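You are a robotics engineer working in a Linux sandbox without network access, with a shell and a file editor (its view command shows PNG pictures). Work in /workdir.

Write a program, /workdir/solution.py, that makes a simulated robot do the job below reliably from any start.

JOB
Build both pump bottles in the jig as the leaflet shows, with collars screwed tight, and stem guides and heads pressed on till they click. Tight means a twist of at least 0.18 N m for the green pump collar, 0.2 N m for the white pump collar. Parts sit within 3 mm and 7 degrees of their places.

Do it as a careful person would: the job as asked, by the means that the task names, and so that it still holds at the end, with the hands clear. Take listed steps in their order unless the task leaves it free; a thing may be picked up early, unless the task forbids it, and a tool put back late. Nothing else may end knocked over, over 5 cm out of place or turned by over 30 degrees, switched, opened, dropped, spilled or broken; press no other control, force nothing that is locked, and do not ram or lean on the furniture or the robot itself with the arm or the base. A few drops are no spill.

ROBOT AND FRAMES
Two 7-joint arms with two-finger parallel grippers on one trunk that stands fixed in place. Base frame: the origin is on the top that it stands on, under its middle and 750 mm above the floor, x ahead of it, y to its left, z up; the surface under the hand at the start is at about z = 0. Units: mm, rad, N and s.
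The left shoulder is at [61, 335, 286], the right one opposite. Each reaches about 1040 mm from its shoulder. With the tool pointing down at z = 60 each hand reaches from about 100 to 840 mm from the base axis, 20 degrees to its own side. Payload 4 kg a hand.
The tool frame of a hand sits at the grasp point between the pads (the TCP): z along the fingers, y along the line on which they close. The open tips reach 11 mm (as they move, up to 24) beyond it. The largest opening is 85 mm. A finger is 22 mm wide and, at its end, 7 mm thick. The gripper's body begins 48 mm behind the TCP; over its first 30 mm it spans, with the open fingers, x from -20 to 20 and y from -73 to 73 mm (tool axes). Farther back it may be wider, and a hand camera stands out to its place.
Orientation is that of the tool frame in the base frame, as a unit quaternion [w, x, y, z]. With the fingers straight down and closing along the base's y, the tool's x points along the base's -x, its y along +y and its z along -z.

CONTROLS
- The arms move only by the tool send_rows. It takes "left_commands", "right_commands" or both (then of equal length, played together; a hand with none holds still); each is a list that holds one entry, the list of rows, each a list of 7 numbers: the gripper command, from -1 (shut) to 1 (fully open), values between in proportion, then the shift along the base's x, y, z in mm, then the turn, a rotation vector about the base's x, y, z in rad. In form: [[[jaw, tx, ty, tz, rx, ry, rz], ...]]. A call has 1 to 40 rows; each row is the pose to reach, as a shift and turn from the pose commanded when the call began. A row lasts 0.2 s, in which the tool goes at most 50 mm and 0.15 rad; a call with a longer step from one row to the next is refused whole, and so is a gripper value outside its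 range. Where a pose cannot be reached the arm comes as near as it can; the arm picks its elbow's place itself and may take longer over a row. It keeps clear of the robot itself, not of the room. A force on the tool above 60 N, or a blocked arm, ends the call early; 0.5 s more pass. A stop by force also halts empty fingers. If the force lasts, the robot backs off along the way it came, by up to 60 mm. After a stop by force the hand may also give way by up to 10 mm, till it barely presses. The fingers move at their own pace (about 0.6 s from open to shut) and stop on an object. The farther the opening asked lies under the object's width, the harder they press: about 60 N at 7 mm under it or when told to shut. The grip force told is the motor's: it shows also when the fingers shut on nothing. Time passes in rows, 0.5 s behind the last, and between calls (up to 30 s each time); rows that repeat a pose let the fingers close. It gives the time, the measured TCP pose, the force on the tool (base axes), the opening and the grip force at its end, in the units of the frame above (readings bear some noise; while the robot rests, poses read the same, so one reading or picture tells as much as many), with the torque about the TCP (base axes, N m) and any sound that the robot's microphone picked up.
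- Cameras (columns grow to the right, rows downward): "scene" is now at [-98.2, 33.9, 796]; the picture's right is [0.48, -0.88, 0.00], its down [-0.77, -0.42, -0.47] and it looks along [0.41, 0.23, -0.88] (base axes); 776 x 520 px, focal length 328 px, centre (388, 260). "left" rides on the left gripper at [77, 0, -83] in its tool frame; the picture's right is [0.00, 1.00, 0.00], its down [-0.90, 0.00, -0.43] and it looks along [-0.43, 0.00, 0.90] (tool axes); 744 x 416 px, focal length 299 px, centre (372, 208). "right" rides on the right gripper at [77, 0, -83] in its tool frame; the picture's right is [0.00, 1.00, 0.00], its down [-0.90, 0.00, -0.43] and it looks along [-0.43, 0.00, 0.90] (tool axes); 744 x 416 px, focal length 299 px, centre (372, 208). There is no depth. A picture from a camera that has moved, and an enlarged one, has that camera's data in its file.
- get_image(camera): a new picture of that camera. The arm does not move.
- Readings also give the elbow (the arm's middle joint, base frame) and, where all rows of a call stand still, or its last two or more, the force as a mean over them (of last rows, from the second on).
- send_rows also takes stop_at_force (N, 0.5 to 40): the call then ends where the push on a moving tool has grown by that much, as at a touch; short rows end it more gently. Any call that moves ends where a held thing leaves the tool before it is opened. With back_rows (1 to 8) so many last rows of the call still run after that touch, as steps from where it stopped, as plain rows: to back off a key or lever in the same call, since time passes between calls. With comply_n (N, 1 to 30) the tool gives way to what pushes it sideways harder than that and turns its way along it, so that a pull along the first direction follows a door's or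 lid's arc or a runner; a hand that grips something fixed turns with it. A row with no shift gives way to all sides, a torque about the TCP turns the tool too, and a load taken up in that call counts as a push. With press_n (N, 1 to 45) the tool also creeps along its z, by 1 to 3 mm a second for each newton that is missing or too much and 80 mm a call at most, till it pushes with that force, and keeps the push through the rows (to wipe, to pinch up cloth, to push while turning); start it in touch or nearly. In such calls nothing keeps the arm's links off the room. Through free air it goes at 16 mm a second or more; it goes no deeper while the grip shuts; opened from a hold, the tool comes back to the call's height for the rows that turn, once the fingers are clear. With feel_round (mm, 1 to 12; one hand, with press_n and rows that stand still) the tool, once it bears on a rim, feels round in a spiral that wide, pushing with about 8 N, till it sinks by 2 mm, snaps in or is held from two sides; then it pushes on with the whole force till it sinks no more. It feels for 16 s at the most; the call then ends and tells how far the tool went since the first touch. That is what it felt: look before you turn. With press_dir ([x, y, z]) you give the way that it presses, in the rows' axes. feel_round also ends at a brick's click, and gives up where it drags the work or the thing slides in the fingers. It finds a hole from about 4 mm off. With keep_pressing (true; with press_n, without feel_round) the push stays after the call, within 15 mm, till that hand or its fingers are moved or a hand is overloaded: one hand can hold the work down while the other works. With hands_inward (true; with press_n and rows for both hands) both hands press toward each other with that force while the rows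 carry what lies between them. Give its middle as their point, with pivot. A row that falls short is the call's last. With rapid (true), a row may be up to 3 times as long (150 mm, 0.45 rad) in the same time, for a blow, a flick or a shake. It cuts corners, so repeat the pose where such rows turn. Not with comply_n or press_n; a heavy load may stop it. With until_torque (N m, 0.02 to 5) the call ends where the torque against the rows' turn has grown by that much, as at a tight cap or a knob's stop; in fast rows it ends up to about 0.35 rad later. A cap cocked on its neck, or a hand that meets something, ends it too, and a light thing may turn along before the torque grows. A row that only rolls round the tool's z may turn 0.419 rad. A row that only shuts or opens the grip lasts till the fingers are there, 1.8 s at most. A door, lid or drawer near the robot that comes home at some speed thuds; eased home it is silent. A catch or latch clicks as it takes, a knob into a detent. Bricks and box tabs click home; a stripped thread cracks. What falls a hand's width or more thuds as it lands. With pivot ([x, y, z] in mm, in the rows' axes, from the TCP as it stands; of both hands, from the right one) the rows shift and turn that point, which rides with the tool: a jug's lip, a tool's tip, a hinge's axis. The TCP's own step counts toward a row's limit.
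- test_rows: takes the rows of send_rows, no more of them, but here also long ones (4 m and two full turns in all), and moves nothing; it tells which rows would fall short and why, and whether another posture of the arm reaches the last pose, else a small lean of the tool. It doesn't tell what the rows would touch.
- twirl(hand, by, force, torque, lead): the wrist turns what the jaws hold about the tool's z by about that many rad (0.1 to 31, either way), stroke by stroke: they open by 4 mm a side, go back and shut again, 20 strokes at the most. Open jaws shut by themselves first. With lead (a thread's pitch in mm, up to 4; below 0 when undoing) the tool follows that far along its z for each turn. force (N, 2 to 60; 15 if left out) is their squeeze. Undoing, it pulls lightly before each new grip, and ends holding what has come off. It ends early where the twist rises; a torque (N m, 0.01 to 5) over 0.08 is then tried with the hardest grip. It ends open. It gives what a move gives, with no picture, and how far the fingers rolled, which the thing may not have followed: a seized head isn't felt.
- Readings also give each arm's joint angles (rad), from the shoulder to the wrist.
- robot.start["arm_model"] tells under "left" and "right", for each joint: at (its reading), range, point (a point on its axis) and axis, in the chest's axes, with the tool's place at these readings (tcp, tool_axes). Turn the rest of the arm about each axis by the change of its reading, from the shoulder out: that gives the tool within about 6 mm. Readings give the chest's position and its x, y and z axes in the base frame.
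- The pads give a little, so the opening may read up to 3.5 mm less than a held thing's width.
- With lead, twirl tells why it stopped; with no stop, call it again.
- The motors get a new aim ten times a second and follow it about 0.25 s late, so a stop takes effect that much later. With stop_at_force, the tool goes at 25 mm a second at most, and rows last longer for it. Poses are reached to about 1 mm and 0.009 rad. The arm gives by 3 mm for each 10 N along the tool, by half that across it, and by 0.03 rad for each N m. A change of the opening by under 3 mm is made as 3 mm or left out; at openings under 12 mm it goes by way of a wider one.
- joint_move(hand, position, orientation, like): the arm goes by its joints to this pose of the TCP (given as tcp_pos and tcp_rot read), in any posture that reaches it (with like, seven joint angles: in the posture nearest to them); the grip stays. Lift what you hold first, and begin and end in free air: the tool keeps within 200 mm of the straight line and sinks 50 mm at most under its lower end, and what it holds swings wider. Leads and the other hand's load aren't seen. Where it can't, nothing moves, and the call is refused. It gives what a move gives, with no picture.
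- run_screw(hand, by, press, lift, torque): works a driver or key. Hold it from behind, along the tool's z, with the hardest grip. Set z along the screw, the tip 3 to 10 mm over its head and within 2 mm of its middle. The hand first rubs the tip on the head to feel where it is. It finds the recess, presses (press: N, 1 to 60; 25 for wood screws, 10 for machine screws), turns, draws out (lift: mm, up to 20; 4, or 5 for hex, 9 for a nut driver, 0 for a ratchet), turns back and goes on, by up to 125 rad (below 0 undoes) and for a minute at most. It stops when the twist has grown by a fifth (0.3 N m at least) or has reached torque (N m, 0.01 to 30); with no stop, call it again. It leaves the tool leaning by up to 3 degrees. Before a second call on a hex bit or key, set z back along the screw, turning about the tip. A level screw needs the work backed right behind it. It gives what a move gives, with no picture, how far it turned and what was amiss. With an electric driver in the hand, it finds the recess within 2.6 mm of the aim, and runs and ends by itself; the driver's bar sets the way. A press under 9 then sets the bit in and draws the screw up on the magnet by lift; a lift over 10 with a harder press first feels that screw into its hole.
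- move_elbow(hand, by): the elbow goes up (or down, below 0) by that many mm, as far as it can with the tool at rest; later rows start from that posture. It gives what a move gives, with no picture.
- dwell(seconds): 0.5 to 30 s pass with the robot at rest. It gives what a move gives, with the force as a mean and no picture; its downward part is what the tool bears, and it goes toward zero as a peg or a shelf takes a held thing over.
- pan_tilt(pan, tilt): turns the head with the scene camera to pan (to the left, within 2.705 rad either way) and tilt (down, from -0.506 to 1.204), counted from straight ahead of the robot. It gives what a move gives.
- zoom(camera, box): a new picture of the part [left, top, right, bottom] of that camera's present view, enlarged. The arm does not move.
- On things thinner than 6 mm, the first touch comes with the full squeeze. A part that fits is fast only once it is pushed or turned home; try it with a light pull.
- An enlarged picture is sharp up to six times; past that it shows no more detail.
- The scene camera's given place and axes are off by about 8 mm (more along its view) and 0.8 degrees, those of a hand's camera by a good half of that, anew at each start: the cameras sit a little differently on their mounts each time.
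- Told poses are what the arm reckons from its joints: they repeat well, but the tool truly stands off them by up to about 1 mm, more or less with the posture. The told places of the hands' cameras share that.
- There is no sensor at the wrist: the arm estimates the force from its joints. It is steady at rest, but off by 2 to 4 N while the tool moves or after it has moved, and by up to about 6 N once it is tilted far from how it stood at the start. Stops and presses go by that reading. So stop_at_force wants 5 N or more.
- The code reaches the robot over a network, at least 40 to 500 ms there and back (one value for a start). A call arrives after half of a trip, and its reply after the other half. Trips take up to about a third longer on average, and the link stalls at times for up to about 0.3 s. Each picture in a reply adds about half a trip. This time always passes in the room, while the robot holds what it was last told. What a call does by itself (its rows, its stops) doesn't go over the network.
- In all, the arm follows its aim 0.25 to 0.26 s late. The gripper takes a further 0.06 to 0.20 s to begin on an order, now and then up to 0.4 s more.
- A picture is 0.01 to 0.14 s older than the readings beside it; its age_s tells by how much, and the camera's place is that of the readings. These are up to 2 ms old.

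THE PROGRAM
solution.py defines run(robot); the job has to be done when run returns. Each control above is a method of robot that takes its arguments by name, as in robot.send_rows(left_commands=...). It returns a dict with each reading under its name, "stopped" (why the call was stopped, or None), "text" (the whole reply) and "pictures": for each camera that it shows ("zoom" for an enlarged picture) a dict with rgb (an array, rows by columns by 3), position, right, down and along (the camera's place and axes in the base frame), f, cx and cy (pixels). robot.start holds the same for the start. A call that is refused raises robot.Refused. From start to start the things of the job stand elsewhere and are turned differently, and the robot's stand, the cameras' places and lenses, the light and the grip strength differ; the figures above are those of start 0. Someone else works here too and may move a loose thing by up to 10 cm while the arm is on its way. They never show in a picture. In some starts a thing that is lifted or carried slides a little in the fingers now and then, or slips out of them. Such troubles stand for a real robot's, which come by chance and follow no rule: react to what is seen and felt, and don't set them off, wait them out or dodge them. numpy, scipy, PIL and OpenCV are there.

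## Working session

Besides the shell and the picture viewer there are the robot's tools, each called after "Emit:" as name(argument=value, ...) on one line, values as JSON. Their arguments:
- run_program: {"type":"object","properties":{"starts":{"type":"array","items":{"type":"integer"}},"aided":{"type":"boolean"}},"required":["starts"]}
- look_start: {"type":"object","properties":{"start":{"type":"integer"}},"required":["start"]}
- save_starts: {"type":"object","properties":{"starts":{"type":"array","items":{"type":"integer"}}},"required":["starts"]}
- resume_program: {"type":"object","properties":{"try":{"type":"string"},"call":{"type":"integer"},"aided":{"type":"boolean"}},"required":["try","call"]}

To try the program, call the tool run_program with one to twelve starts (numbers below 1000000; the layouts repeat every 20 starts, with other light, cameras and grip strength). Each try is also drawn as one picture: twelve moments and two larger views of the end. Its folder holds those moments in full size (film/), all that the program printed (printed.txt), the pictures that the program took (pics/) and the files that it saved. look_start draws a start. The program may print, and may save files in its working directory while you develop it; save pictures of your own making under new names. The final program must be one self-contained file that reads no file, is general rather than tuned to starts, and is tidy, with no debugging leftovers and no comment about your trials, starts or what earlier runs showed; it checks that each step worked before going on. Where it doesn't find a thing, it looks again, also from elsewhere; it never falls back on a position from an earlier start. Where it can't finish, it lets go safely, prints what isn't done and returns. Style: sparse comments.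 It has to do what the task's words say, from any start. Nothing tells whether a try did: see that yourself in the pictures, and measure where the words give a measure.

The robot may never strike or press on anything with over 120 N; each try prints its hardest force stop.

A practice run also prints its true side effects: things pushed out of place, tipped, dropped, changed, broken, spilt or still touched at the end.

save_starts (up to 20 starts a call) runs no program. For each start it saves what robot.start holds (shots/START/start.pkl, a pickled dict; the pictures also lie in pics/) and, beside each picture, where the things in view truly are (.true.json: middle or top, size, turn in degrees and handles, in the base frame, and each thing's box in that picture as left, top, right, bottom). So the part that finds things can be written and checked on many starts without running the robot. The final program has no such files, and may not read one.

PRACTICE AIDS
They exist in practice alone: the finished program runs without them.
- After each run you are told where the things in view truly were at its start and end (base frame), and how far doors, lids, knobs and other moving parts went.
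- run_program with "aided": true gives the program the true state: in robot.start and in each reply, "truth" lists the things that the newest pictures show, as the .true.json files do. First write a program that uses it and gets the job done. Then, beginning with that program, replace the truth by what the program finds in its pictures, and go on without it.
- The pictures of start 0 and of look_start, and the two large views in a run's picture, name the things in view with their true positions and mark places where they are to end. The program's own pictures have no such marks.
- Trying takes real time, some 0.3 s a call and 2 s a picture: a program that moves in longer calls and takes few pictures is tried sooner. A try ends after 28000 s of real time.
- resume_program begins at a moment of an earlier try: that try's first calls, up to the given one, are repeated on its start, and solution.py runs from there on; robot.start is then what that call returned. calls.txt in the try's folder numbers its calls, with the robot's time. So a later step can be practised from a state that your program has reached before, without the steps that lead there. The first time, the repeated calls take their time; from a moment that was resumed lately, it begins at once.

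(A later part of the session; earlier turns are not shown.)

```bash
cd /workdir && sed -n 1,290p src/h_job.py
```

```text
# ---------------------------------------------------------------- moving parts about

LANDMARKS = {BOTTLE: [SOCKET], CHAMBER: [BOTTLE], BALL: [CHAMBER], SPRING: [CHAMBER], PISTON: [CHAMBER],
             COLLAR: [CHAMBER, PISTON], GUIDE: [PISTON, COLLAR], HEAD: [PISTON, GUIDE]}
OFFSETS = grid(*[np.arange(-28, 29) * .25] * 2, [0]).reshape(-1, 3)
PUSHES = 10, 17, 24, 31, 38, 45, 45
TIGHT = .32
ATTEMPTS = 7


class Hopeless(Exception):
    """The job cannot be finished."""


class Handler(Bench):
    attempt, upset = 0, False

    def go(self, arm, p, R, u):
        if not arm.travel(p, R, u, self.solids(arm)):
            raise Trouble(f'the {arm.side} arm finds no free way')

    def study(self, arm, parts, margin):
        X = np.concatenate([part.points() for part in parts])
        return develop(arm.look(np.concatenate([X + margin * way for way in CIRCLE[::12]])), parts[0].middle())

    def carrier(self):
        return next((arm for arm in self.arms if arm.held), None)

    def rise(self, arm):
        """Goes straight up till the fingers and what they hold are above everything."""
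        low = arm.holding().lowest() if arm.held else arm.p[2] + lowest(arm.R, finger_points(arm.gap))
        if low < self.ceiling() - 1:
            arm.line(arm.p + (self.ceiling() - low) * UP, step=30.)

    def options(self, part, slants, goal, near=()):
        """The ways to take a part and bring it to a goal; either end of a lying spring may come first."""
        ways = [part] + [part.flipped()] * bool(part.kind is SPRING and lean(part.R[:, 2]) > 1)
        solids = self.solids(None, [part]), self.solids(None, [part, *near])
        for arm in self.arms:
            for way in ways:
                for plan in plans(arm, way, part.kind.hold, slants, goal, self.ceiling(), *solids):
                    plan.cost += .6 * (not self.other(arm).parked())
                    yield plan

    def ways_in(self, part, pump):
        """Plans that bring a part straight into a pump; one that is pressed or screwed on has to be gripped square."""
        slants = part.kind.hold.slants
        if slants is SQUARE and lean(part.R[:, 2]) > .1:
            return []
        return list(self.options(part, slants, into_pump(part.kind, pump.axis, self.spout_axes), pump.parts.values()))

    def ways_round(self, part, pump):
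        """Plans that take a fallen part by its heel, so that the other hand can have its top."""
        heel, solids = part.kind.heel, self.solids(None, [part])
        for arm in self.arms if heel and lean(part.R[:, 2]) > 1.1 else []:
            for plan in plans(arm, part, heel, heel.slants, held_out(self.other(arm)), self.ceiling(), solids, solids):
                plan.cost += 4 + norm(SHOULDER[self.other(arm).side][:2] - pump.axis) / 300
                yield plan

    def take(self, options):
        """Picks a part up by the cheapest of the plans; returns the arm."""
        plan = min(options, key=lambda plan: plan.cost)
        arm, part, kind = plan.arm, plan.part, plan.part.kind
        self.make_way(arm)
        arm.failed.append(plan.start[1])
        arm.grip(plan.opening)
        self.go(arm, *plan.start)
        views = [self.study(arm, [part], 20)]
        p, R = part.foot + part.R @ plan.grip[0], part.R @ plan.grip[1]
        arm.move(p - HOVER * R[:, 2], R)
        views.append(self.study(arm, [part], 12))
        listed, screens = self.at_place(part)[0], self.screens(self.at_place(part))
        seen = refined(part, views, screens)
        note('take', part, arm.side, 'cost %.1f slant %.2f' % (plan.cost, lean(-plan.grip[1][:, 2])), plan.opening, seen.foot, difference(seen, part), round(rating(seen, views, screens), 2))  #dbg
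        if rating(seen, views, screens) < .42:
            arm.failed.pop()
            self.forget(part)
            raise Trouble(f'the {part} is not where it was')
        if kind.cavity and kind.mouth: note('   rims', sharpness(seen, views, screens), sharpness(refined(seen.flipped(), views, screens), views, screens))  #dbg
        listed.foot, listed.R = seen.foot, seen.R
        p, R = seen.foot + seen.R @ plan.grip[0], seen.R @ plan.grip[1]
        if finger_room(p[None], R[None], [plan.opening], self.solids(None, [listed])) < -1.5:
            raise Trouble(f'the {part} has to be taken another way')
        self.reach(arm, p, R, part)
        arm.clasp(seen, plan.hold)
        self.forget(seen)
        self.fallen.add(kind)
        arm.holding()
        arm.line(arm.p + 25 * UP, step=6.)
        self.rise(arm)
        arm.holding()
        return arm

    def reach(self, arm, p, R, part):
        """Brings the open fingers round a part, the last stretch by feel."""
        arm.move(p - 32 * R[:, 2], R)
        if arm.touch(p, 3.) and norm(arm.p - p) > 2:
            raise Trouble(f'the fingers met something on their way to the {part}')

    def hand_over(self, giver, pump):
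        """Passes a part that is held by its heel to the other hand; returns that arm."""
        taker, kind = self.other(giver), giver.held.kind
        self.make_way(giver)
        options = list(handovers(giver, taker, into_pump(kind, pump.axis, self.spout_axes), self.ceiling(),
                                 self.solids(), self.solids(None, pump.parts.values())))
        if not options:
            raise Trouble(f'the {giver.held} cannot be passed to the other hand')
        cost, offer, start, grip = min(options, key=lambda option: option[0])
        note('hand over', giver.held, giver.side, round(cost, 1), offer[0], offer[1][:, 2], start[1][:, 2], grip[0])  #dbg
        self.go(giver, *offer)
        self.examine(giver, [])
        taker.grip(kind.width + 13)
        self.go(taker, *start)
        part = giver.holding()
        try:
            self.reach(taker, part.foot + part.R @ grip[0], part.R @ grip[1], part)
            taker.clasp(part, kind.hold)
            note('   forces', giver.read('ft_force'), taker.read('ft_force'), giver.gap)  #dbg
        finally:
            empty, hold = (giver, kind.heel) if taker.holds() else (taker, kind.hold)
            empty.held = None
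            empty.grip(hold.width + 13)
            empty.line(empty.p - APART * empty.R[:, 2], step=20.)
        taker.holding()
        return taker

    def bring(self, arm, goals, near=()):
        """Carries the held part to where the camera overlooks the first goal it can reach; returns how it is to be put there."""
        for goal in goals:
            way = placing(arm, arm.held.kind, arm.grasp(), goal, self.ceiling(), self.solids(None, near), arm.joints())
            if way:
                self.make_way(arm)
                self.go(arm, *way.start)
                return way
        raise Trouble(f'the {arm.held} cannot be put down with this grip')

    def examine(self, arm, marks):
        """A picture of the marks and of any held part, whose place in the hand it measures."""
        if not arm.held:
            return self.study(arm, marks, 7)
        view = self.study(arm, marks + [arm.holding()], 7)
        p, R = view.hand
        part = in_hand(arm.held.carried(p, R), view)
        arm.held = part.carried(-R.T @ p, R.T)
        view.screens += part.screens()
        return view

    def set_down(self, arm):
        """Puts the held part on a free spot of the table."""
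        spots = self.free_spots(arm.p)
        way = self.bring(arm, [onto_table(arm.held.kind, *spots, slants) for slants in (None, LYING, LEANING)])
        self.examine(arm, [])
        p, R = arm.pose_for(way.foot, way.axes)
        arm.move(vec(*p[:2], arm.p[2]), R)
        arm.move(p + 30 * UP)
        arm.touch(p - 4 * UP, 2.)
        note('   set down', arm.held, arm.holding().foot, way.foot, way.axes[:, 2])  #dbg
        if arm.holding().foot[2] > way.foot[2] + 8:
            self.fittings.setdefault('unknown', []).append(Rod(arm.holding().middle() * vec(1, 1, 0), arm.holding().foot, 20))
            raise Trouble(f'something lies under the {arm.held}')
        part = arm.release()
        part.foot[2] -= part.lowest()
        self.last_seen[part.kind] = part.middle()
        if abs(np.sin(2 * lean(way.axes[:, 2]))) < .1:
            self.loose.append(part)
        self.rise(arm)

    def shove(self, options):
        """Pushes a part along the table by the cheapest of the plans, and looks where it has gone."""
        cost, arm, part, start, p = min(options, key=lambda option: option[0])
        note('shove', part, cost, arm.side, start[1][:, 1:].T)  #dbg
        self.make_way(arm)
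        arm.failed.append(start[1])
        arm.grip(0)
        self.go(arm, *start)
        way = start[1][:, 1]
        if arm.touch(p, 5.) and norm(arm.p - p) > 3:
            raise Trouble(f'the fingers met something on their way to the {part}')
        arm.touch(arm.p + SHOVE * way, 5.)
        self.forget(part)
        self.last_seen[part.kind] += arm.p - p
        self.fallen.add(part.kind)
        arm.line(arm.p - 8 * way)
        self.rise(arm)
        self.hunt(part.kind)

    def rearrange(self, parts):
        """Moves one of the parts to open ground, pushing it if it cannot be gripped; returns whether there was a way."""
        options = [plan for part in parts for plan in self.options(part, ANY, onto_table(part.kind, *self.free_spots(part.foot)))]
        if options:
            self.set_down(self.take(options))
            return True
        options = [option for part in parts for arm in self.arms for option in shoves(arm, part, self.ceiling(), self.solids(None, [part]))]
        if options:
            self.shove(options)
        return bool(options)

    def part_arms(self):
        """Where both arms are out, parks the one that can go first."""
        for arm in self.arms:
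            if not (self.left.parked() or self.right.parked()):
                with suppress(Trouble):
                    self.make_way(arm)

    def recover(self):
        """Gets both hands into free air, and notes where a part was lost."""
        for arm in sorted(self.arms, key=lambda arm: -arm.p[2]):
            arm.call('dwell', seconds=.5)
            arm.resync()
            if arm.held and not arm.holds():
                self.last_seen[arm.held.kind], arm.held = arm.p, None
            if not arm.held and arm.read('grasp_force') > 4:
                arm.ease()
                arm.grip(min(arm.gap + 14, 85))
            self.rise(arm)
        self.part_arms()
        self.upset = False

    def persist(self, step, *arguments, attempts=ATTEMPTS):
        """Repeats a step till it works, getting the hands clear in between; returns whether it did."""
        for arm in self.arms:
            arm.failed = []
        for attempt in range(attempts):
            self.attempt = attempt
            try:
                if self.upset:
                    self.recover()
                step(*arguments)
                return True
            except (Trouble, self.robot.Refused, ValueError, cv2.error) as trouble:
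                print(trouble)
                note('TROUBLE', '' if isinstance(trouble, Trouble) else traceback.format_exc())  #dbg
                self.upset = True
        return False


# ---------------------------------------------------------------- the job

class Job(Handler):

    def sight(self, arm, pump, kinds):
        """Measures where the pump's axis is, stepping aside if the hand hides it."""
        marks, screens = [pump.parts[kind] for kind in kinds], self.screens(pump.parts.values())
        views = [self.examine(arm, marks)]

        def hidden():
            return sum(len(mark.outline(view, screens)[0]) for mark in marks for view in views) < 45
        if hidden():
            p, sides = arm.p, arm.p + np.outer([70, -70], arm.R[:, 1])
            cost = arm.paths(np.stack([[p, p], sides]), np.stack([arm.R] * 2), arm.gap, self.solids(arm))[1]
            for side in sides[cheapest(cost + sides[:, :2].sum(1) / 500, 1)]:
                arm.move(side)
                views.append(self.examine(arm, marks))
                arm.move(p)
        shift, score = level_shift(marks, views, screens, 5, .02)
        note('   sight', shift, round(score, 2), pump.axis + shift[:2], [sum(len(mark.outline(view, screens)[0]) for mark in marks) for view in views])  #dbg
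        if hidden():
            return
        if score < .5:
            self.jig_doubted = True
            raise Trouble(f'the {marks[0]} is not where it was')
        pump.shift(shift * (.4 if BOTTLE in kinds else 1))

    def feel_in(self, arm, pump, axes, pecks):
        """Lowers the held part into the pump; where it lands on an edge, it tries the likeliest other places."""
        kind, axis = arm.held.kind, vec(*pump.axis, 0)
        rest = rest_height(kind, *arm.grasp())

        def lower():
            arm.touch(arm.p + (rest - 2.5 * (rest == kind.rest) - arm.holding().foot[2]) * UP, 1.2)
            return arm.holding().foot[2] < rest + 2.5
        arm.move(*arm.pose_for(axis + (self.ceiling() - 10) * UP, axes))
        likely = (1 + (norm(OFFSETS) ** 2 + (OFFSETS @ arm.R[:, 1]) ** 2) / 2) ** -2
        errors, height = [np.zeros(3)], kind.entry
        for _ in range(pecks):
            aim = OFFSETS[likely.argmax()] - np.mean(errors, 0)
            arm.move(*arm.pose_for(axis + aim + height * UP, axes))
            entered, part = lower(), arm.holding()
            landed, height = (part.middle() - axis) * vec(1, 1, 0), min(part.foot[2] + 3, kind.entry + 3)
            note('   felt', aim[:2], landed[:2], round(part.foot[2], 1), arm.read('ft_force'))  #dbg
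            if not entered and kind in (CHAMBER, COLLAR):
                arm.wobble(axis + landed + NECK * UP)
                note('   wobbled', arm.holding().foot - axis, arm.read('ft_force'))  #dbg
                sunk = arm.holding().foot[2]
                entered = sunk < rest + 2.5 or (sunk < part.foot[2] - 3 and lower())
                if not entered:
                    arm.line(arm.p + (height - arm.holding().foot[2]) * UP, step=10.)
            if entered and (kind not in (GUIDE, HEAD) or self.press_on(arm, pump)):
                return True
            likely = likely * (1 - .9 * np.exp(-.5 * (norm(OFFSETS - landed) / (.5 + .15 * norm(landed))) ** 2))
```

```bash
cd /workdir && sed -n 291,560p src/h_job.py; cat src/spy.py; cat dev/drop2.py; cat mk.sh
```

```text
            errors.append(landed - aim)
        return False

    def press_on(self, arm, pump):
        """Presses the held part on, with a fresh grip if it has slid; returns False for a head that has missed its stem."""
        for _ in range(2):
            clicked, missed = self.press(arm)
            if clicked or missed:
                return clicked
            part = arm.release()
            part.foot = vec(*pump.axis, part.kind.rest)
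            arm.line(vec(*arm.p[:2], part.foot[2] + arm.grip_height))
            arm.clasp(part, arm.hold)
        raise Trouble(f'the {arm.held} does not click')

    def press(self, arm):
        """Pushes harder and harder; returns whether it clicked, and whether it stood on an edge."""
        start = aim = arm.read('tcp_pos')
        outward, last = unit((aim - SHOULDER[arm.side]) * vec(1, 1, 0)), 4

        def push(force):
            nonlocal last
            back = (aim - arm.read('tcp_pos')) * vec(1, 1, 0) - .06 * (force - last) * outward
            rows, last = np.outer(np.minimum(np.arange(1, 9) / 4, 1), np.r_[back, 0, 0, 0]), force
            text = arm.rows(rows, press_n=force, press_dir=[0, 0, -1], keep_pressing=True)['text']
            note('   press', force, arm.read('tcp_pos') - start, round(arm.holding().foot[2], 1), arm.read('ft_force'))  #dbg
            return 'snap' in text or 'click' in text
        for force in PUSHES:
            clicked = push(force)
            missed = arm.held.kind is HEAD and force > 15 and start[2] - arm.read('tcp_pos')[2] < 1 and not clicked
            if clicked or missed:
                break
        aim = arm.read('tcp_pos')
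        for force in [last / 2] * (last > 20) + [3]:
            clicked |= push(force)
        return clicked, missed

    def put_in(self, arm, pump):
        kind = arm.held.kind
        way = self.bring(arm, [into_pump(kind, pump.axis, self.spout_axes)], pump.parts.values())
        for pecks in (7, 20):
            self.sight(arm, pump, LANDMARKS[kind])
            if self.feel_in(arm, pump, way.axes, pecks):
                break
            self.rise(arm)
            arm.move(*way.start[:2])
        else:
            raise Trouble(f'the {arm.held} does not go in')
        arm.release()
        self.last_seen[kind], part = vec(*pump.axis, 0), pump.fitted(kind, self.spout_axes)
        if kind in (BALL, SPRING):
            sure = self.look_down(arm, pump, kind)
        else:
            sure = 1 if kind in (GUIDE, HEAD) else self.seated(pump, part, self.look_over(arm, part, way))
        if sure < .62:
            raise Trouble(f'the {part} has not stayed in its place')
        pump.parts[kind] = part
        self.fallen.discard(kind)
        if kind is HEAD:
            self.aim_spout(arm, pump, way)
        self.rise(arm)

    def look_over(self, arm, part, way):
        """Pictures from two places of a part that was just let go."""
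        arm.move(arm.p + (max(self.ceiling(), part.at(part.kind.height)[2] + 18) + 30 - arm.p[2]) * UP)
        views = [self.study(arm, [part], 8)]
        arm.move(way.start[0] + max(arm.p[2] - way.start[0][2], 0) * UP, way.start[1])
        return views + [self.study(arm, [part], 8)]

    def seated(self, pump, part, views):
        """From 0 to 1, how plainly the views show a part upright in its place."""
        seen, score = relocated(part, views, self.screens(pump.parts.values()))
        note('   check', part, difference(seen, part), round(score, 2))  #dbg
        height, tilt = (6, .2) if part.kind is COLLAR else (4.5, .1)
        return score * (abs(seen.foot[2] - part.foot[2]) < height and lean(seen.R[:, 2]) < tilt)

    def look_down(self, arm, pump, kind):
        """Looks down the chamber; returns from 0 to 1 how plainly it holds the ball or the spring."""
        self.rise(arm)
        chamber = pump.parts[CHAMBER]
        try:
            self.make_way(arm)
            arm.vantage(vec(*pump.axis, MOUTH), 190, UP, ALL_ROUND, self.solids(arm), [0])
        except Trouble:
            arm = self.other(arm)
            self.make_way(arm)
            arm.vantage(vec(*pump.axis, MOUTH), 190, UP, ALL_ROUND, self.solids(arm), [0])
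        view = self.study(arm, [chamber], 8)
        shine = glint(kind, view, pump.axis + level_shift([chamber], [view], (), 3)[0][:2])
        note('   bore', kind.name, round(shine, 2))  #dbg
        return ramp(shine, .35, .85) if kind is BALL else ramp(shine, .2, .47)

    def turned_up_in(self, pump, kind):
        """Whether a part that went missing over the pump is in its place after all."""
        if kind in (GUIDE, HEAD) or not self.missing(kind) or norm(self.last_seen.get(kind, UP)[:2] - pump.axis) > 60:
            return False
        part, arm = pump.fitted(kind, self.spout_axes), self.arms[int(pump is self.pumps[1])]
        if kind in (BALL, SPRING):
            return self.look_down(arm, pump, kind) > .62
        sure = self.seated(pump, part, self.views_of(arm, part.middle(), (50, 50)))
        if .55 < sure < .75:
            self.hunt(kind, 3)
        return sure > .55 and bool(self.missing(kind))

    def aim_spout(self, arm, pump, way):
        """Turns a head that has clicked on till its spout points along the jig."""
        head, p, R = pump.parts[HEAD], arm.p, arm.R
        for _ in range(3):
            seen, score = relocated(head, self.look_over(arm, head, way), self.screens(pump.parts.values()))
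            note('   spout', difference(seen, head), round(score, 2))  #dbg
            error = difference(seen, head)[5]
            if abs(error) < .05 or score < .55:
                return
            arm.move(vec(*p[:2], arm.p[2]), about(2, error) @ R)
            arm.touch(p, 3.)
            arm.grip(HEAD.width - 4)
            arm.line(arm.p, R)
            arm.grip(HEAD.width + 10)

    def fetch(self, kind, pump):
        """Picks up a suitable part, setting it down first where it cannot be gripped as it lies; returns the arm."""
        for _ in range(4):
            self.hunt(kind)
            parts = [part for part in self.loose if str(part) == str(pump.model(kind))]
            if not parts:
                raise Hopeless(f'the {pump.model(kind)} cannot be found')
            options = [plan for part in parts for plan in (*self.ways_in(part, pump), *self.ways_round(part, pump))]
            if options:
                return self.take(options)
            if not self.rearrange(parts):
                break
        self.forget(parts[0])
        raise Trouble(f'the {parts[0]} cannot be gripped')

    def install(self, kind, pump):
        arm = self.carrier()
        if kind in pump.parts:
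            return
        self.follow_jig(self.other(arm) if arm else self.left)
        if arm and (self.attempt % 2 == 0 or arm.held.kind is not kind):
            self.set_down(arm)
        elif not arm and self.attempt and self.turned_up_in(pump, kind):
            pump.parts[kind] = pump.fitted(kind, self.spout_axes)
            return
        arm = self.carrier() or self.fetch(kind, pump)
        self.put_in(self.hand_over(arm, pump) if arm.hold is kind.heel else arm, pump)

    def crowded(self, part):
        """Whether a part would be hard to take once the pumps beside it have been built up to its step."""
        step, later = ORDER.index(part.kind), copy.copy(self)
        later.loose = [other for other in self.loose if ORDER.index(other.kind) >= step]
        later.pumps = [Pump(pump.glass, pump.trim, socket) for pump, socket in zip(self.pumps, self.sockets)]
        for pump in later.pumps:
            pump.parts.update({kind: pump.fitted(kind, self.spout_axes) for kind in ORDER[:step + 1]})
        own = [pump for pump in later.pumps if str(pump.model(part.kind)) == str(part)][-1]
        del own.parts[part.kind]
        return not any(plan.cost < 7 for plan in later.ways_in(part, own))

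    def tidy(self):
        """Looks for the parts not found yet, and moves those that lie too near the jig to open ground."""
        if self.carrier():
            self.set_down(self.carrier())
        for kind in ORDER:
            self.hunt(kind, 2)
        for kind in ORDER[3:]:
            for _ in range(3):
                near = [part for part in self.loose if part.kind is kind and norm(self.sockets - part.middle()).min() < 130]
                if not self.rearrange([part for part in near if self.crowded(part)]):
                    break

    def twists(self, arm):
        """The torque against a clockwise turn, as the turning and as the holding hand feel it."""
        return vec(arm.read('wrist_torque')[2], -self.other(arm).read('wrist_torque')[2])

    def screw(self, pump):
        """Screws a collar tight with one hand while the other holds the bottle."""
        self.follow_jig(self.left)
        solids = self.solids(None, pump.parts.values())
        options = [option for arm in self.arms for option in screwings(arm, self.other(arm), pump.axis, self.ceiling(), solids)]
        if not options:
            raise Hopeless(f'the {pump.glass} bottle cannot be held')
        cost, holder, over, hold, first, length = min(options, key=lambda option: option[0])
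        note('screw plan', round(cost, 1), holder.side, -over[1][:, 2], over[2], -first[1][:, 2], first[2], round(length, 2))  #dbg
        arm, collar = self.other(holder), pump.parts[COLLAR]
        self.make_way(holder)
        holder.failed.append(over[1])
        arm.failed.append(first[1])
        holder.grip(85)
        self.go(holder, *over)
        if holder.touch(hold, 5.):
            raise Trouble(f'the hand met something on its way to the {pump.glass} bottle')
        holder.grip(BOTTLE.heel.width - 8.5)
        note('   hold', holder.gap, holder.read('grasp_force'), holder.read('ft_force'))  #dbg
        arm.grip(COLLAR_GAP)
        self.go(arm, *first)
        self.sight(arm, pump, [PISTON, COLLAR])
        arm.move(vec(*wrench_place(pump.axis, 0, first[1])[:2], arm.p[2]))
        self.wind(arm, pump, first[1], length)
        arm.move(*first[:2])
        holder.grip(85)
        self.make_way(holder)
        holder.move(over[0])
        pump.tight = True

    def wind(self, arm, pump, start, length):
        """Turns the collar stroke by stroke till the hand feels it tight."""
        rolls = np.linspace(0, length, int(length / .13) + 2)
        R, collar, squeeze = about(2, -rolls) @ start, pump.parts[COLLAR], 4.
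        for _ in range(int(20 / length) + 4):
            path = wrench_place(pump.axis, collar.foot[2], R) - np.outer(rolls, PITCH / (2 * np.pi) * UP)
            arm.line(path[0], R[0], 8.)
            if pump.twist > TIGHT:
                return
            arm.grip(COLLAR.width - squeeze)
            if abs(arm.gap - COLLAR.width) > 3.5:
                raise Trouble(f'the {collar} is not between the fingers')
            before = arm.measured()[1]
            reply = arm.rows(np.c_[path - path[0], -np.outer(rolls, UP)][1:], press_n=7, press_dir=[0, 0, -1], until_torque=.3)
            rolled = -rotvec(arm.measured()[1] @ before.T)[2]
            pump.turned += rolled
            collar.foot[2] = max(COLLAR.rest - pump.turned * PITCH / (2 * np.pi), COLLAR.seat)
            note('   stroke', round(rolled, 2), round(pump.turned, 2), arm.read('tcp_pos') - path[0], arm.gap, arm.read('grasp_force'), arm.read('ft_force'), bool(reply['stopped']))  #dbg
            trying = pump.turned > (7 if reply['stopped'] else 12)
            if trying:
                arm.rows(np.outer(np.arange(1, 6) / 5, [0, 0, 0, 0, 0, -.15]))
                twists = self.twists(arm)
            arm.ease()
            arm.grip(COLLAR_GAP)
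            if trying:
                pump.twist = min(twists - self.twists(arm))
                note('   twist', twists - self.twists(arm), round(pump.twist, 2))  #dbg
                squeeze = min(squeeze + (pump.turned > 9.5), 10)
        raise Trouble(f'the {collar} does not come tight')

    def build(self):
        if not self.persist(self.explore, attempts=3):
            raise Hopeless('the work cannot be made out')
        self.persist(self.tidy, attempts=3)
        for kind in ORDER:
            for pump in self.pumps:
                if not self.persist(self.install, kind, pump):
                    raise Hopeless(f'the {pump.model(kind)} will not go into the {pump.glass} pump')
                if kind is COLLAR and not self.persist(self.screw, pump, attempts=4):
                    raise Hopeless(f'the {pump.trim} collar cannot be screwed tight')

    def withdraw(self):
        """Puts down what is still held and takes both hands away."""
        if self.carrier():
            self.set_down(self.carrier())
        self.part_arms()
        for arm in self.arms:
            arm.park(self.solids(arm))


def run(robot):
    job = Job(robot)
    try:
        job.build()
        print('Both pumps are built.')
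    except Hopeless as reason:
        print(f'Stopped: {reason}.')
        for pump in job.pumps:
            undone = [kind.name for kind in ORDER if kind not in pump.parts] + ['tightening the collar'] * (not pump.tight)
            print(f"Not done on the {pump.glass} bottle: {', '.join(undone) or 'nothing'}.")
        job.upset = True
    job.persist(job.withdraw, attempts=3)

import sys, pickle, time, traceback
np.set_printoptions(precision=2, suppress=True, linewidth=220)
_spy = None
def note(*a):
    print('[%d %.0fs]' % (len(_spy.log), _spy.now) if _spy else '', *a, flush=True)
class Spy:
    def __init__(s, robot):
        s._r = robot; s.start = robot.start; s.Refused = robot.Refused; s.now = 0
        s.log = [('start', {}, s._slim(robot.start))]; s.truth = {}
    def _slim(s, r):
        r = dict(r)
        r['pictures'] = {k: {a: b for a, b in p.items() if a != 'rgb'} for k, p in (r.get('pictures') or {}).items()}
        return r
    def __getattr__(s, name):
        f = getattr(s._r, name)
        def g(**k):
            try: r = f(**k)
            except s.Refused as e:
                s.log.append((name, k, str(e))); raise
            s.log.append((name, k, s._slim(r))); s.now = r.get('time', s.now)
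            x = [l for l in r['text'].split('\n') if l.startswith('heard') or l.startswith('stopped') and 'asked' not in l or 'leant' in l]
            if x: note('   TEXT', name, x)
            return r
        return g
_run = run
def run(robot):
    global _spy
    so = sys.stdout; sys.stdout = open('out.txt', 'w'); _spy = Spy(robot); t0 = time.process_time()
    try: _run(_spy)
    except Exception: traceback.print_exc(file=sys.stdout)
    finally:
        note('cpu %.0f' % (time.process_time() - t0))
        pickle.dump(_spy.log, open('log.pkl', 'wb')); sys.stdout.close(); sys.stdout = so
        print(''.join(l[:200] for l in open('out.txt').readlines()[-2:]))
class Job(Job):
    plan = None

    def put_in(self, arm, pump):
        if self.plan is None:
            self.rng = rng = np.random.default_rng(int(abs(self.left.correction).sum() * 1000))
            odds = {BOTTLE: .25, CHAMBER: .35, BALL: .6, SPRING: .25, PISTON: .35, COLLAR: .6, GUIDE: .7, HEAD: .8}
            self.plan = {(k, int(rng.integers(2))) for k in ORDER if rng.random() < odds[k]}
            note('PLAN', sorted((ORDER.index(k), k.name, i) for k, i in self.plan))
        kind, rng = arm.held.kind, self.rng
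        key = kind, self.pumps.index(pump)
        if key in self.plan:
            self.plan.discard(key)
            toward = (vec(*pump.axis, 0) - arm.p) * vec(1, 1, 0)
            if rng.random() < .5:
                arm.line(arm.p + rng.uniform(0, .7) * toward)
            else:
                arm.line(arm.p - rng.uniform(0, 1) * min(arm.holding().lowest() - 45, 120) * UP * (kind not in (BOTTLE, CHAMBER)))
            if kind in (GUIDE, COLLAR):
                arm.line(arm.p + 15 * UP, arm.R @ about(1, rng.choice([-.6, .6])))
            note('DROP', arm.held, arm.holding().foot, arm.holding().R[:, 2])
            arm.grip(kind.width + 10)
        super().put_in(arm, pump)
# sh mk.sh -> final solution.py ; sh mk.sh dev [extra.py] -> with logging
cd /workdir
python3 - "$@" <<'PY'
import sys,glob
dev=len(sys.argv)>1
files=sorted(glob.glob('src/?_*.py'))+sys.argv[2:]+(['src/spy.py'] if dev else [])
s='\n\n\n'.join(open(f).read().strip('\n') for f in files)+'\n'
if not dev:
    s=''.join(l for l in s.splitlines(True) if not l.rstrip().endswith('#dbg')).replace('Refused as refusal','Refused')
open('solution.py','w').write(s); compile(s,'solution.py','exec'); print(len(s.splitlines()),'lines')
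PY
```

```bash
cd /workdir && sh mk.sh && cat tmp/b8.py; echo ------; cat tmp/b9.py; echo -----; cat tmp/b10.py; echo ------; cat tmp/c1.py; echo -----; cat tmp/rp.py; echo ----; cat tmp/p1.py; cat tmp/sv.sh tmp/dr.sh
```

```text
2206 lines
from tmp.b7 import *
def specks(view, X):
    """A map of the bright spots that are too short to be a line."""
    scale = view.scale(X); half = int(7 * scale)
    light = tones(blurred(view.rgb.astype(np.float32), .15 * scale))[..., 0].astype(np.float32)
    lines = [cv2.line(np.zeros((2 * half + 1,) * 2, np.uint8), *(np.round(half + side * half * way[:2]).astype(int).tolist() for side in (-1, 1)), 1) for way in CIRCLE[:24:2]]
    return np.minimum(.5, light - np.max([cv2.morphologyEx(light, cv2.MORPH_OPEN, line | line[::-1, ::-1]) for line in lines], 0))
def kernel(scale):
    r = norm(grid(*[np.arange(-int(10 * scale), int(10 * scale) + 1) / scale] * 2))
    disc, ring = r < 3.2, (r > 6) & (r < 10)
    return (disc / disc.sum()).astype(np.float32), (ring / ring.sum()).astype(np.float32)
if __name__=='__main__':
  data=[]
  for run in ('031_start240','031_start244','031_start249','031_start255','031_start257','031_start259','031_start251'):
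    for r,i,Z,C in surveys(run):
        V=[r.view(z) for z in Z]
        c=np.mean([v.on_plane(vec(v.width/2,v.height/2),15) for v in V],0)
        T={(t['name'],tuple(t['centre'])):t for z in Z for t in r.all[z][2].get('truth') or r.state(z).get('truth') or []}
        B=[b for z in Z for b in balls(r,z) if b[2]<40]
        X=vec(*c[:2],4.4)+grid(*[np.arange(-h,h,1.5) for h in PATCH+60],[0]).reshape(-1,3)
        jig=r.sockets.mean(0); X[(abs(X-jig)[:,:2]<vec(50,90)).all(1),2]+=32
        bd=np.array([vec(*map(float,x.split())) for x in re.findall(r'board \[(.*?)\] 2[34]',open(r.dir+'/out.txt').read())])[0]
        X[(abs(X[:,:2]-bd)<vec(122,62)).all(1),2]+=6
        X=X[(norm(X[:,None,:2]-r.sockets[:,:2])>32).all(1)]
        scr=[b for s in r.sockets for b in Part(BOTTLE,'blue',vec(*s[:2],8)).screens()]+[Box(jig*vec(1,1,.5),np.eye(3),(50,90,16))]
        D,Rg,S=[],[],[]
        for v in V:
            m=specks(v,c); kd,kr=kernel(v.scale(c)); uv=v.project(X)
            D.append(sample(cv2.filter2D(m,-1,kd),uv)); Rg.append(sample(cv2.filter2D(m,-1,kr),uv))
            S.append(v.shows(uv,12)&~np.any([s.hides(v.eye,X) for s in (*v.screens,*scr)],0))
        data.append((run[-3:],(i,Z),X.astype(np.float32),np.array(D),np.array(Rg),np.array(S),B))
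  pickle.dump(data,open('tmp/b8.pkl','wb'))
------
from tmp.rp import *
data=pickle.load(open('tmp/b8.pkl','rb'))
for w in map(float,sys.argv[1:]):
  print('w',w); F=[]; ims=[]
  for run,(i,Z),X,D,Rg,S,B in data:
    v=np.sort(np.where(S,D-w*Rg,9),0); sc=np.where(v[1]<9,np.minimum((v[0]+v[1])/2,2*v[0]+.02),0); n=S.sum(0)
    far=np.ones(len(X),bool); t=[]
    for b in {tuple(b) for b in B}:
        near=norm(X[:,:2]-b[:2])<12; far&=~near
        if abs(b[2]-17)>1 and near.any(): k=np.flatnonzero(near)[sc[near].argmax()]; t.append('%.2f(%d,%.0f)'%(sc[k],n[k],norm(X[k,:2]-b[:2])))
    k=np.flatnonzero(far)[sc[far].argmax()]
    if sc[k]>.06: r=Replay('031_start'+run); ims+=[(sc[k],[cv2.resize(crop(r.view(z).rgb,r.view(z),X[k],14),(150,150)) for z in Z])]
    F.append('%s:%d %s f%.2f(%d)%s'%(run,i,' '.join(t),sc[k],n[k],X[k,:2].round().astype(int) if sc[k]>.1 else ''))
  print(' | '.join(F))
montage([im for _,l in sorted(ims,key=lambda x:-x[0])[:12] for im in l],12,130)
-----
from tmp.b8 import *
def meas(v,X):
    m=specks(v,X); kd,kr=kernel(v.scale(X)); uv=v.project(X)[None]
    return float(sample(cv2.filter2D(m,-1,kd-2*kr),uv)[0])
A={}
for d in sorted(glob.glob('runs/03[01]_*')):
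    r=Replay(d); txt=open(d+'/out.txt').read()
    for m in re.finditer(r'\[(\d+) \d+s\] (take ball \w+ cost \S+ slant \S+ \S+|ball) \[(.*?)\].* ([\d.]+)\n',txt):
        k=int(m[1]); X=vec(*map(float,m[3].split()))+4.4*UP; close=m[2]!='ball'
        V=[r.view(z) for z in [z for z in r.zooms() if z<k][-2 if close else -4:]]
        V=[v for v in V if v.shows(v.project(X),10) and not any(s.hides(v.eye,X) for s in v.screens)]
        if len(V)<2: continue
        if '031' in d: real=any(norm(b-X)<5 for z in [v.index for v in V] for b in balls(r,z))
        elif float(m[4])>.4: real=True
        else: continue
        A.setdefault((close,abs(X[2]-17.5)<.5,real),[]).append((np.mean([meas(v,X) for v in V]),float(m[4])))
for k in sorted(A):
    a=np.array(A[k]); print('close,pedestal,real',k,len(a),np.sort(a[:,0])[:8] if k[2] else np.sort(a[:,0])[::-1][:8],'old',np.sort(a[:,1])[:5] if k[2] else np.sort(a[:,1])[::-1][:5])
------
from tmp.rp import *
import collections
out=collections.defaultdict(list)
for d in sorted(glob.glob('runs/03[01]_*')):
    r=Replay(d); L=open(d+'/out.txt').read().split('\n'); axis=None
    for i,l in enumerate(L):
        m=re.search(r'sight .*\] [\d.]+ \[(.*?)\]',l)
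        if m: axis=vec(*map(float,m[1].split()))
        m=re.match(r'\[(\d+).*check (?:(\w+) )?(\w+) \[.*\] ([\d.]+)',l)
        if not m: continue
        kind=KINDS[m[3]]; near=any('felt' in x or 'wobb' in x for x in L[i-3:i]); k=int(m[1])
        if near and len(out[kind.name,near])>=22 and float(m[4])>.8: continue
        Z=[z for z in r.zooms() if z<k][-2 if near else -4:]; V=[r.view(z) for z in Z]
        if not near:
            c=np.mean([v.on_plane(vec(v.width/2,v.height/2),130) for v in V],0); axis=r.sockets[norm(r.sockets[:,:2]-c[:2]).argmin(),:2]
        pump=Pump('blue','green',vec(*axis,32)) if axis[1]>r.sockets[:,1].mean() else Pump('brown','white',vec(*axis,32))
        part=pump.fitted(kind,np.eye(3)); V=[develop(v,part.middle()) for v in V]
        seen,score=relocated(part,V,())
        X=seen.at(kind.height)+np.linspace(kind.mouth+.5,kind.width/2-(1 if kind is PISTON else .4),2)[:,None,None]*CIRCLE
        out[kind.name,near].append((score,rating(seen,V),support(seen,V)[0].mean(),sharpness(seen,V).mean(),np.mean([sample(v.maps[seen.colour],v.project(X)).mean() for v in V])))
for k in sorted(out):
    a=np.array(out[k]); print(k,len(a)); print(a if len(a)<6 else np.percentile(a,[0,10,50],0))
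-----
"""replay helpers: from tmp.rp import *"""
import pickle,glob,os,sys,time,re
import numpy as np, cv2
np.set_printoptions(precision=2,suppress=True,linewidth=220)
def note(*a): print(*a)
for _f in sorted(glob.glob('/workdir/src/?_*.py')): exec(compile(open(_f).read(),_f,'exec'))
def folder(r): return r if os.path.isdir(r) else sorted(glob.glob('/workdir/runs/'+r+'*'))[-1]
class End(Exception): pass
class Replay:
    class Refused(Exception): pass
    def __init__(s,run):
        s.dir=folder(run); s.all=pickle.load(open(s.dir+'/log.pkl','rb')); s.log=[0]
        s.files={}
        for f in glob.glob(s.dir+'/pics/*.png'):
            n,c=os.path.basename(f)[:-4].split('_'); s.files[int(n),c]=f
        s.order=sorted(k for k in s.files if k[0]>0)
        mine=[(i,c) for i,l in enumerate(s.all) if i and not isinstance(l[2],str) for c in l[2]['pictures']]
        s.map=dict(zip(mine,s.order)); s.start=s.reply(0)
    def reply(s,i):
        r=dict(s.all[i][2]); r['pictures']={c:dict(p,rgb=cv2.imread(s.files[s.map[i,c] if i else (0,c)])[:,:,::-1].copy()) for c,p in r['pictures'].items()}
        return r
    def __getattr__(s,name):
        def g(**k):
            i=len(s.log)
            if i>=len(s.all) or s.all[i][0]!=name: raise End(f'{i} {name} {k}')
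            s.log.append(0)
            if isinstance(s.all[i][2],str): raise s.Refused(s.all[i][2])
            return s.reply(i)
        return g
    def state(s,i): return next(l[2] for l in s.all[i::-1] if not isinstance(l[2],str) and 'left_tcp_pos' in l[2])
    def zooms(s): return [i for i,l in enumerate(s.all) if l[0]=='zoom']
    def view(s,i):
        r=s.reply(i); h=s.all[i][1]['camera']
        if 'arms' not in s.__dict__:
            s.arms={k:Arm(s,k,dict(s.start)) for k in SHOULDER}
            F=[[vec(*map(float,x.split())) for x in m] for m in re.findall(r'fit \[(.*?)\] \[(.*?)\] \[(.*?)\]',open(s.dir+'/out.txt').read())]
            if '/023_' in s.dir and os.path.exists('/workdir/tmp/cal.pkl'):
                c=pickle.load(open('/workdir/tmp/cal.pkl','rb'))[s.dir[-3:]]; F=[(c[k][0][:,:2],c[k][1],c[k][2]*vec(0,1,1)) for k in ('right','left')]
            for k,f in zip(('right','left'),F): s.arms[k].correction,s.arms[k].cast=f[1:]; s.sockets=np.c_[f[0].reshape(2,2),[32,32]]
        a=s.arms[h]; a.readings=s.state(i); v=a.view(r['pictures']['zoom']); v.side=h; v.truth=r.get('truth'); v.index=i; v.state=a.readings
        return v
def montage(ims,n=3,w=560,out='/workdir/tmp/a.png'):
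    a=[cv2.resize(np.ascontiguousarray(im[:,:,::-1]),(w,int(w*im.shape[0]/im.shape[1])),interpolation=cv2.INTER_AREA) for im in ims]
    h=max(x.shape[0] for x in a); a=[np.pad(x,((0,h-x.shape[0]),(0,0),(0,0))) for x in a]
    while len(a)%n: a.append(0*a[0])
    cv2.imwrite(out,np.vstack([np.hstack(a[i:i+n]) for i in range(0,len(a),n)]))
def dots(im,uv,c=(255,0,0),r=1):
    for p in np.reshape(uv,(-1,2)):
        if np.isfinite(p).all() and abs(p).max()<5000: cv2.circle(im,(int(round(p[0]*8)),int(round(p[1]*8))),r*8,c,-1,cv2.LINE_AA,3)

def truth(r):
    T={}
    for l in r.all:
        if not isinstance(l[2],str):
            for t in l[2].get('truth') or []: T[t['name'],tuple(t['centre'])]=t
    return list(T.values())
KINDS={'bottle':BOTTLE,'chamber':CHAMBER,'ball':BALL,'spring':SPRING,'piston':PISTON,'collar':COLLAR,'guide':GUIDE,'head':HEAD}
def true_parts(T):
    out=[]
    for t in T:
        n=t['name']; k=[v for a,v in KINDS.items() if n.endswith(a)]
        if not k or n.startswith('green pump head') or t['centre'][0]>600: continue
        k=k[0]; c=next((c for c in('green','white','blue','brown') if c in n),{'spring':'steel','ball':'steel','piston':'cream','chamber':'cream'}.get(k.name))
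        R=about(2,np.radians(t['yaw'] or 0))@about(0,np.radians(t['tilt'] or 0))
        f=vec(*t['centre'])-R[:,2]*k.height/2-(12.5*R[:,0]*-1 if k is HEAD else 0)
        p=Part(k,c,f,R); p.t=t; out.append(p)
    return out
def draw(view,parts,c=(255,0,0),up=1):
    im=cv2.resize(view.rgb,None,fx=up,fy=up,interpolation=cv2.INTER_CUBIC)
    for p in parts: dots(im,(p.outline(view)[1]+.5)*up-.5,c,1)
    return im
def crop(im,view,X,half,up=1):
    u=(view.project(X)+.5)*up; h=half*view.scale(X)*up
    return cv2.warpAffine(im,np.array([[150/h,0,150-u[0]*150/h],[0,150/h,150-u[1]*150/h]]),(300,300),flags=cv2.INTER_AREA)
OLD={'left':vec(-1.3,4.5,-.6,-.1,.68,.64),'right':vec(.22,1.23,-5.09,.16,-1.42,.35)}
def old_views(run):
    out=[]; st=pickle.load(open('/workdir/shots/19/start.pkl','rb'))
    class Rb: start=st; log=[0]
    for l in pickle.load(open(folder(run)+'/log.pkl','rb')):
        if l['cam']=='scene': continue
        a=Arm(Rb,l['cam'],dict(st)); a.correction=OLD[l['cam']]; a.readings=l['state']; a.cast=vec(0,.03,-.09)
        v=a.view(l['pic']); v.tag=l['tag']; v.truth=l['truth']; v.side=l['cam']; v.state=l['state']; out.append(v)
    return out
----
import re
def sub(f,a,b,n=1):
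    s=open(f).read(); assert s.count(a)>=1,(f,a); assert n==0 or s.count(a)==n,(f,a,s.count(a)); open(f,'w').write(s.replace(a,b))
def between(f,a,b,new):
    s=open(f).read(); i=s.index(a); j=s.index(b,i) if b else len(s); open(f,'w').write(s[:i]+new+s[j:])
export OMP_NUM_THREADS=1 OPENBLAS_NUM_THREADS=1
python3 -m tmp.sv 023_start{100,121,143,105,106,128} 024_start9 > tmp/o1.txt 2>&1 & python3 -m tmp.sv 023_start{150,111,132,117} 024_start{15,19} > tmp/o2.txt 2>&1; wait; cat tmp/o1.txt tmp/o2.txt
export OMP_NUM_THREADS=1 OPENBLAS_NUM_THREADS=1
python3 -m tmp.dry 100 121 143 105 106 9 > tmp/o1.txt 2>&1 & python3 -m tmp.dry 128 150 111 132 117 15 > tmp/o2.txt 2>&1; wait; cat tmp/o1.txt tmp/o2.txt | sed 's/np.float64//g; s/array//g; s/ s0.0//g'
```

```bash
cd /workdir; ls; ls tries | tail -30
```

```text
__pycache__
dev
mk.sh
pics
runs
shots
solution.py
src
start0
tmpls: cannot access 'tries': No such file or directory
```

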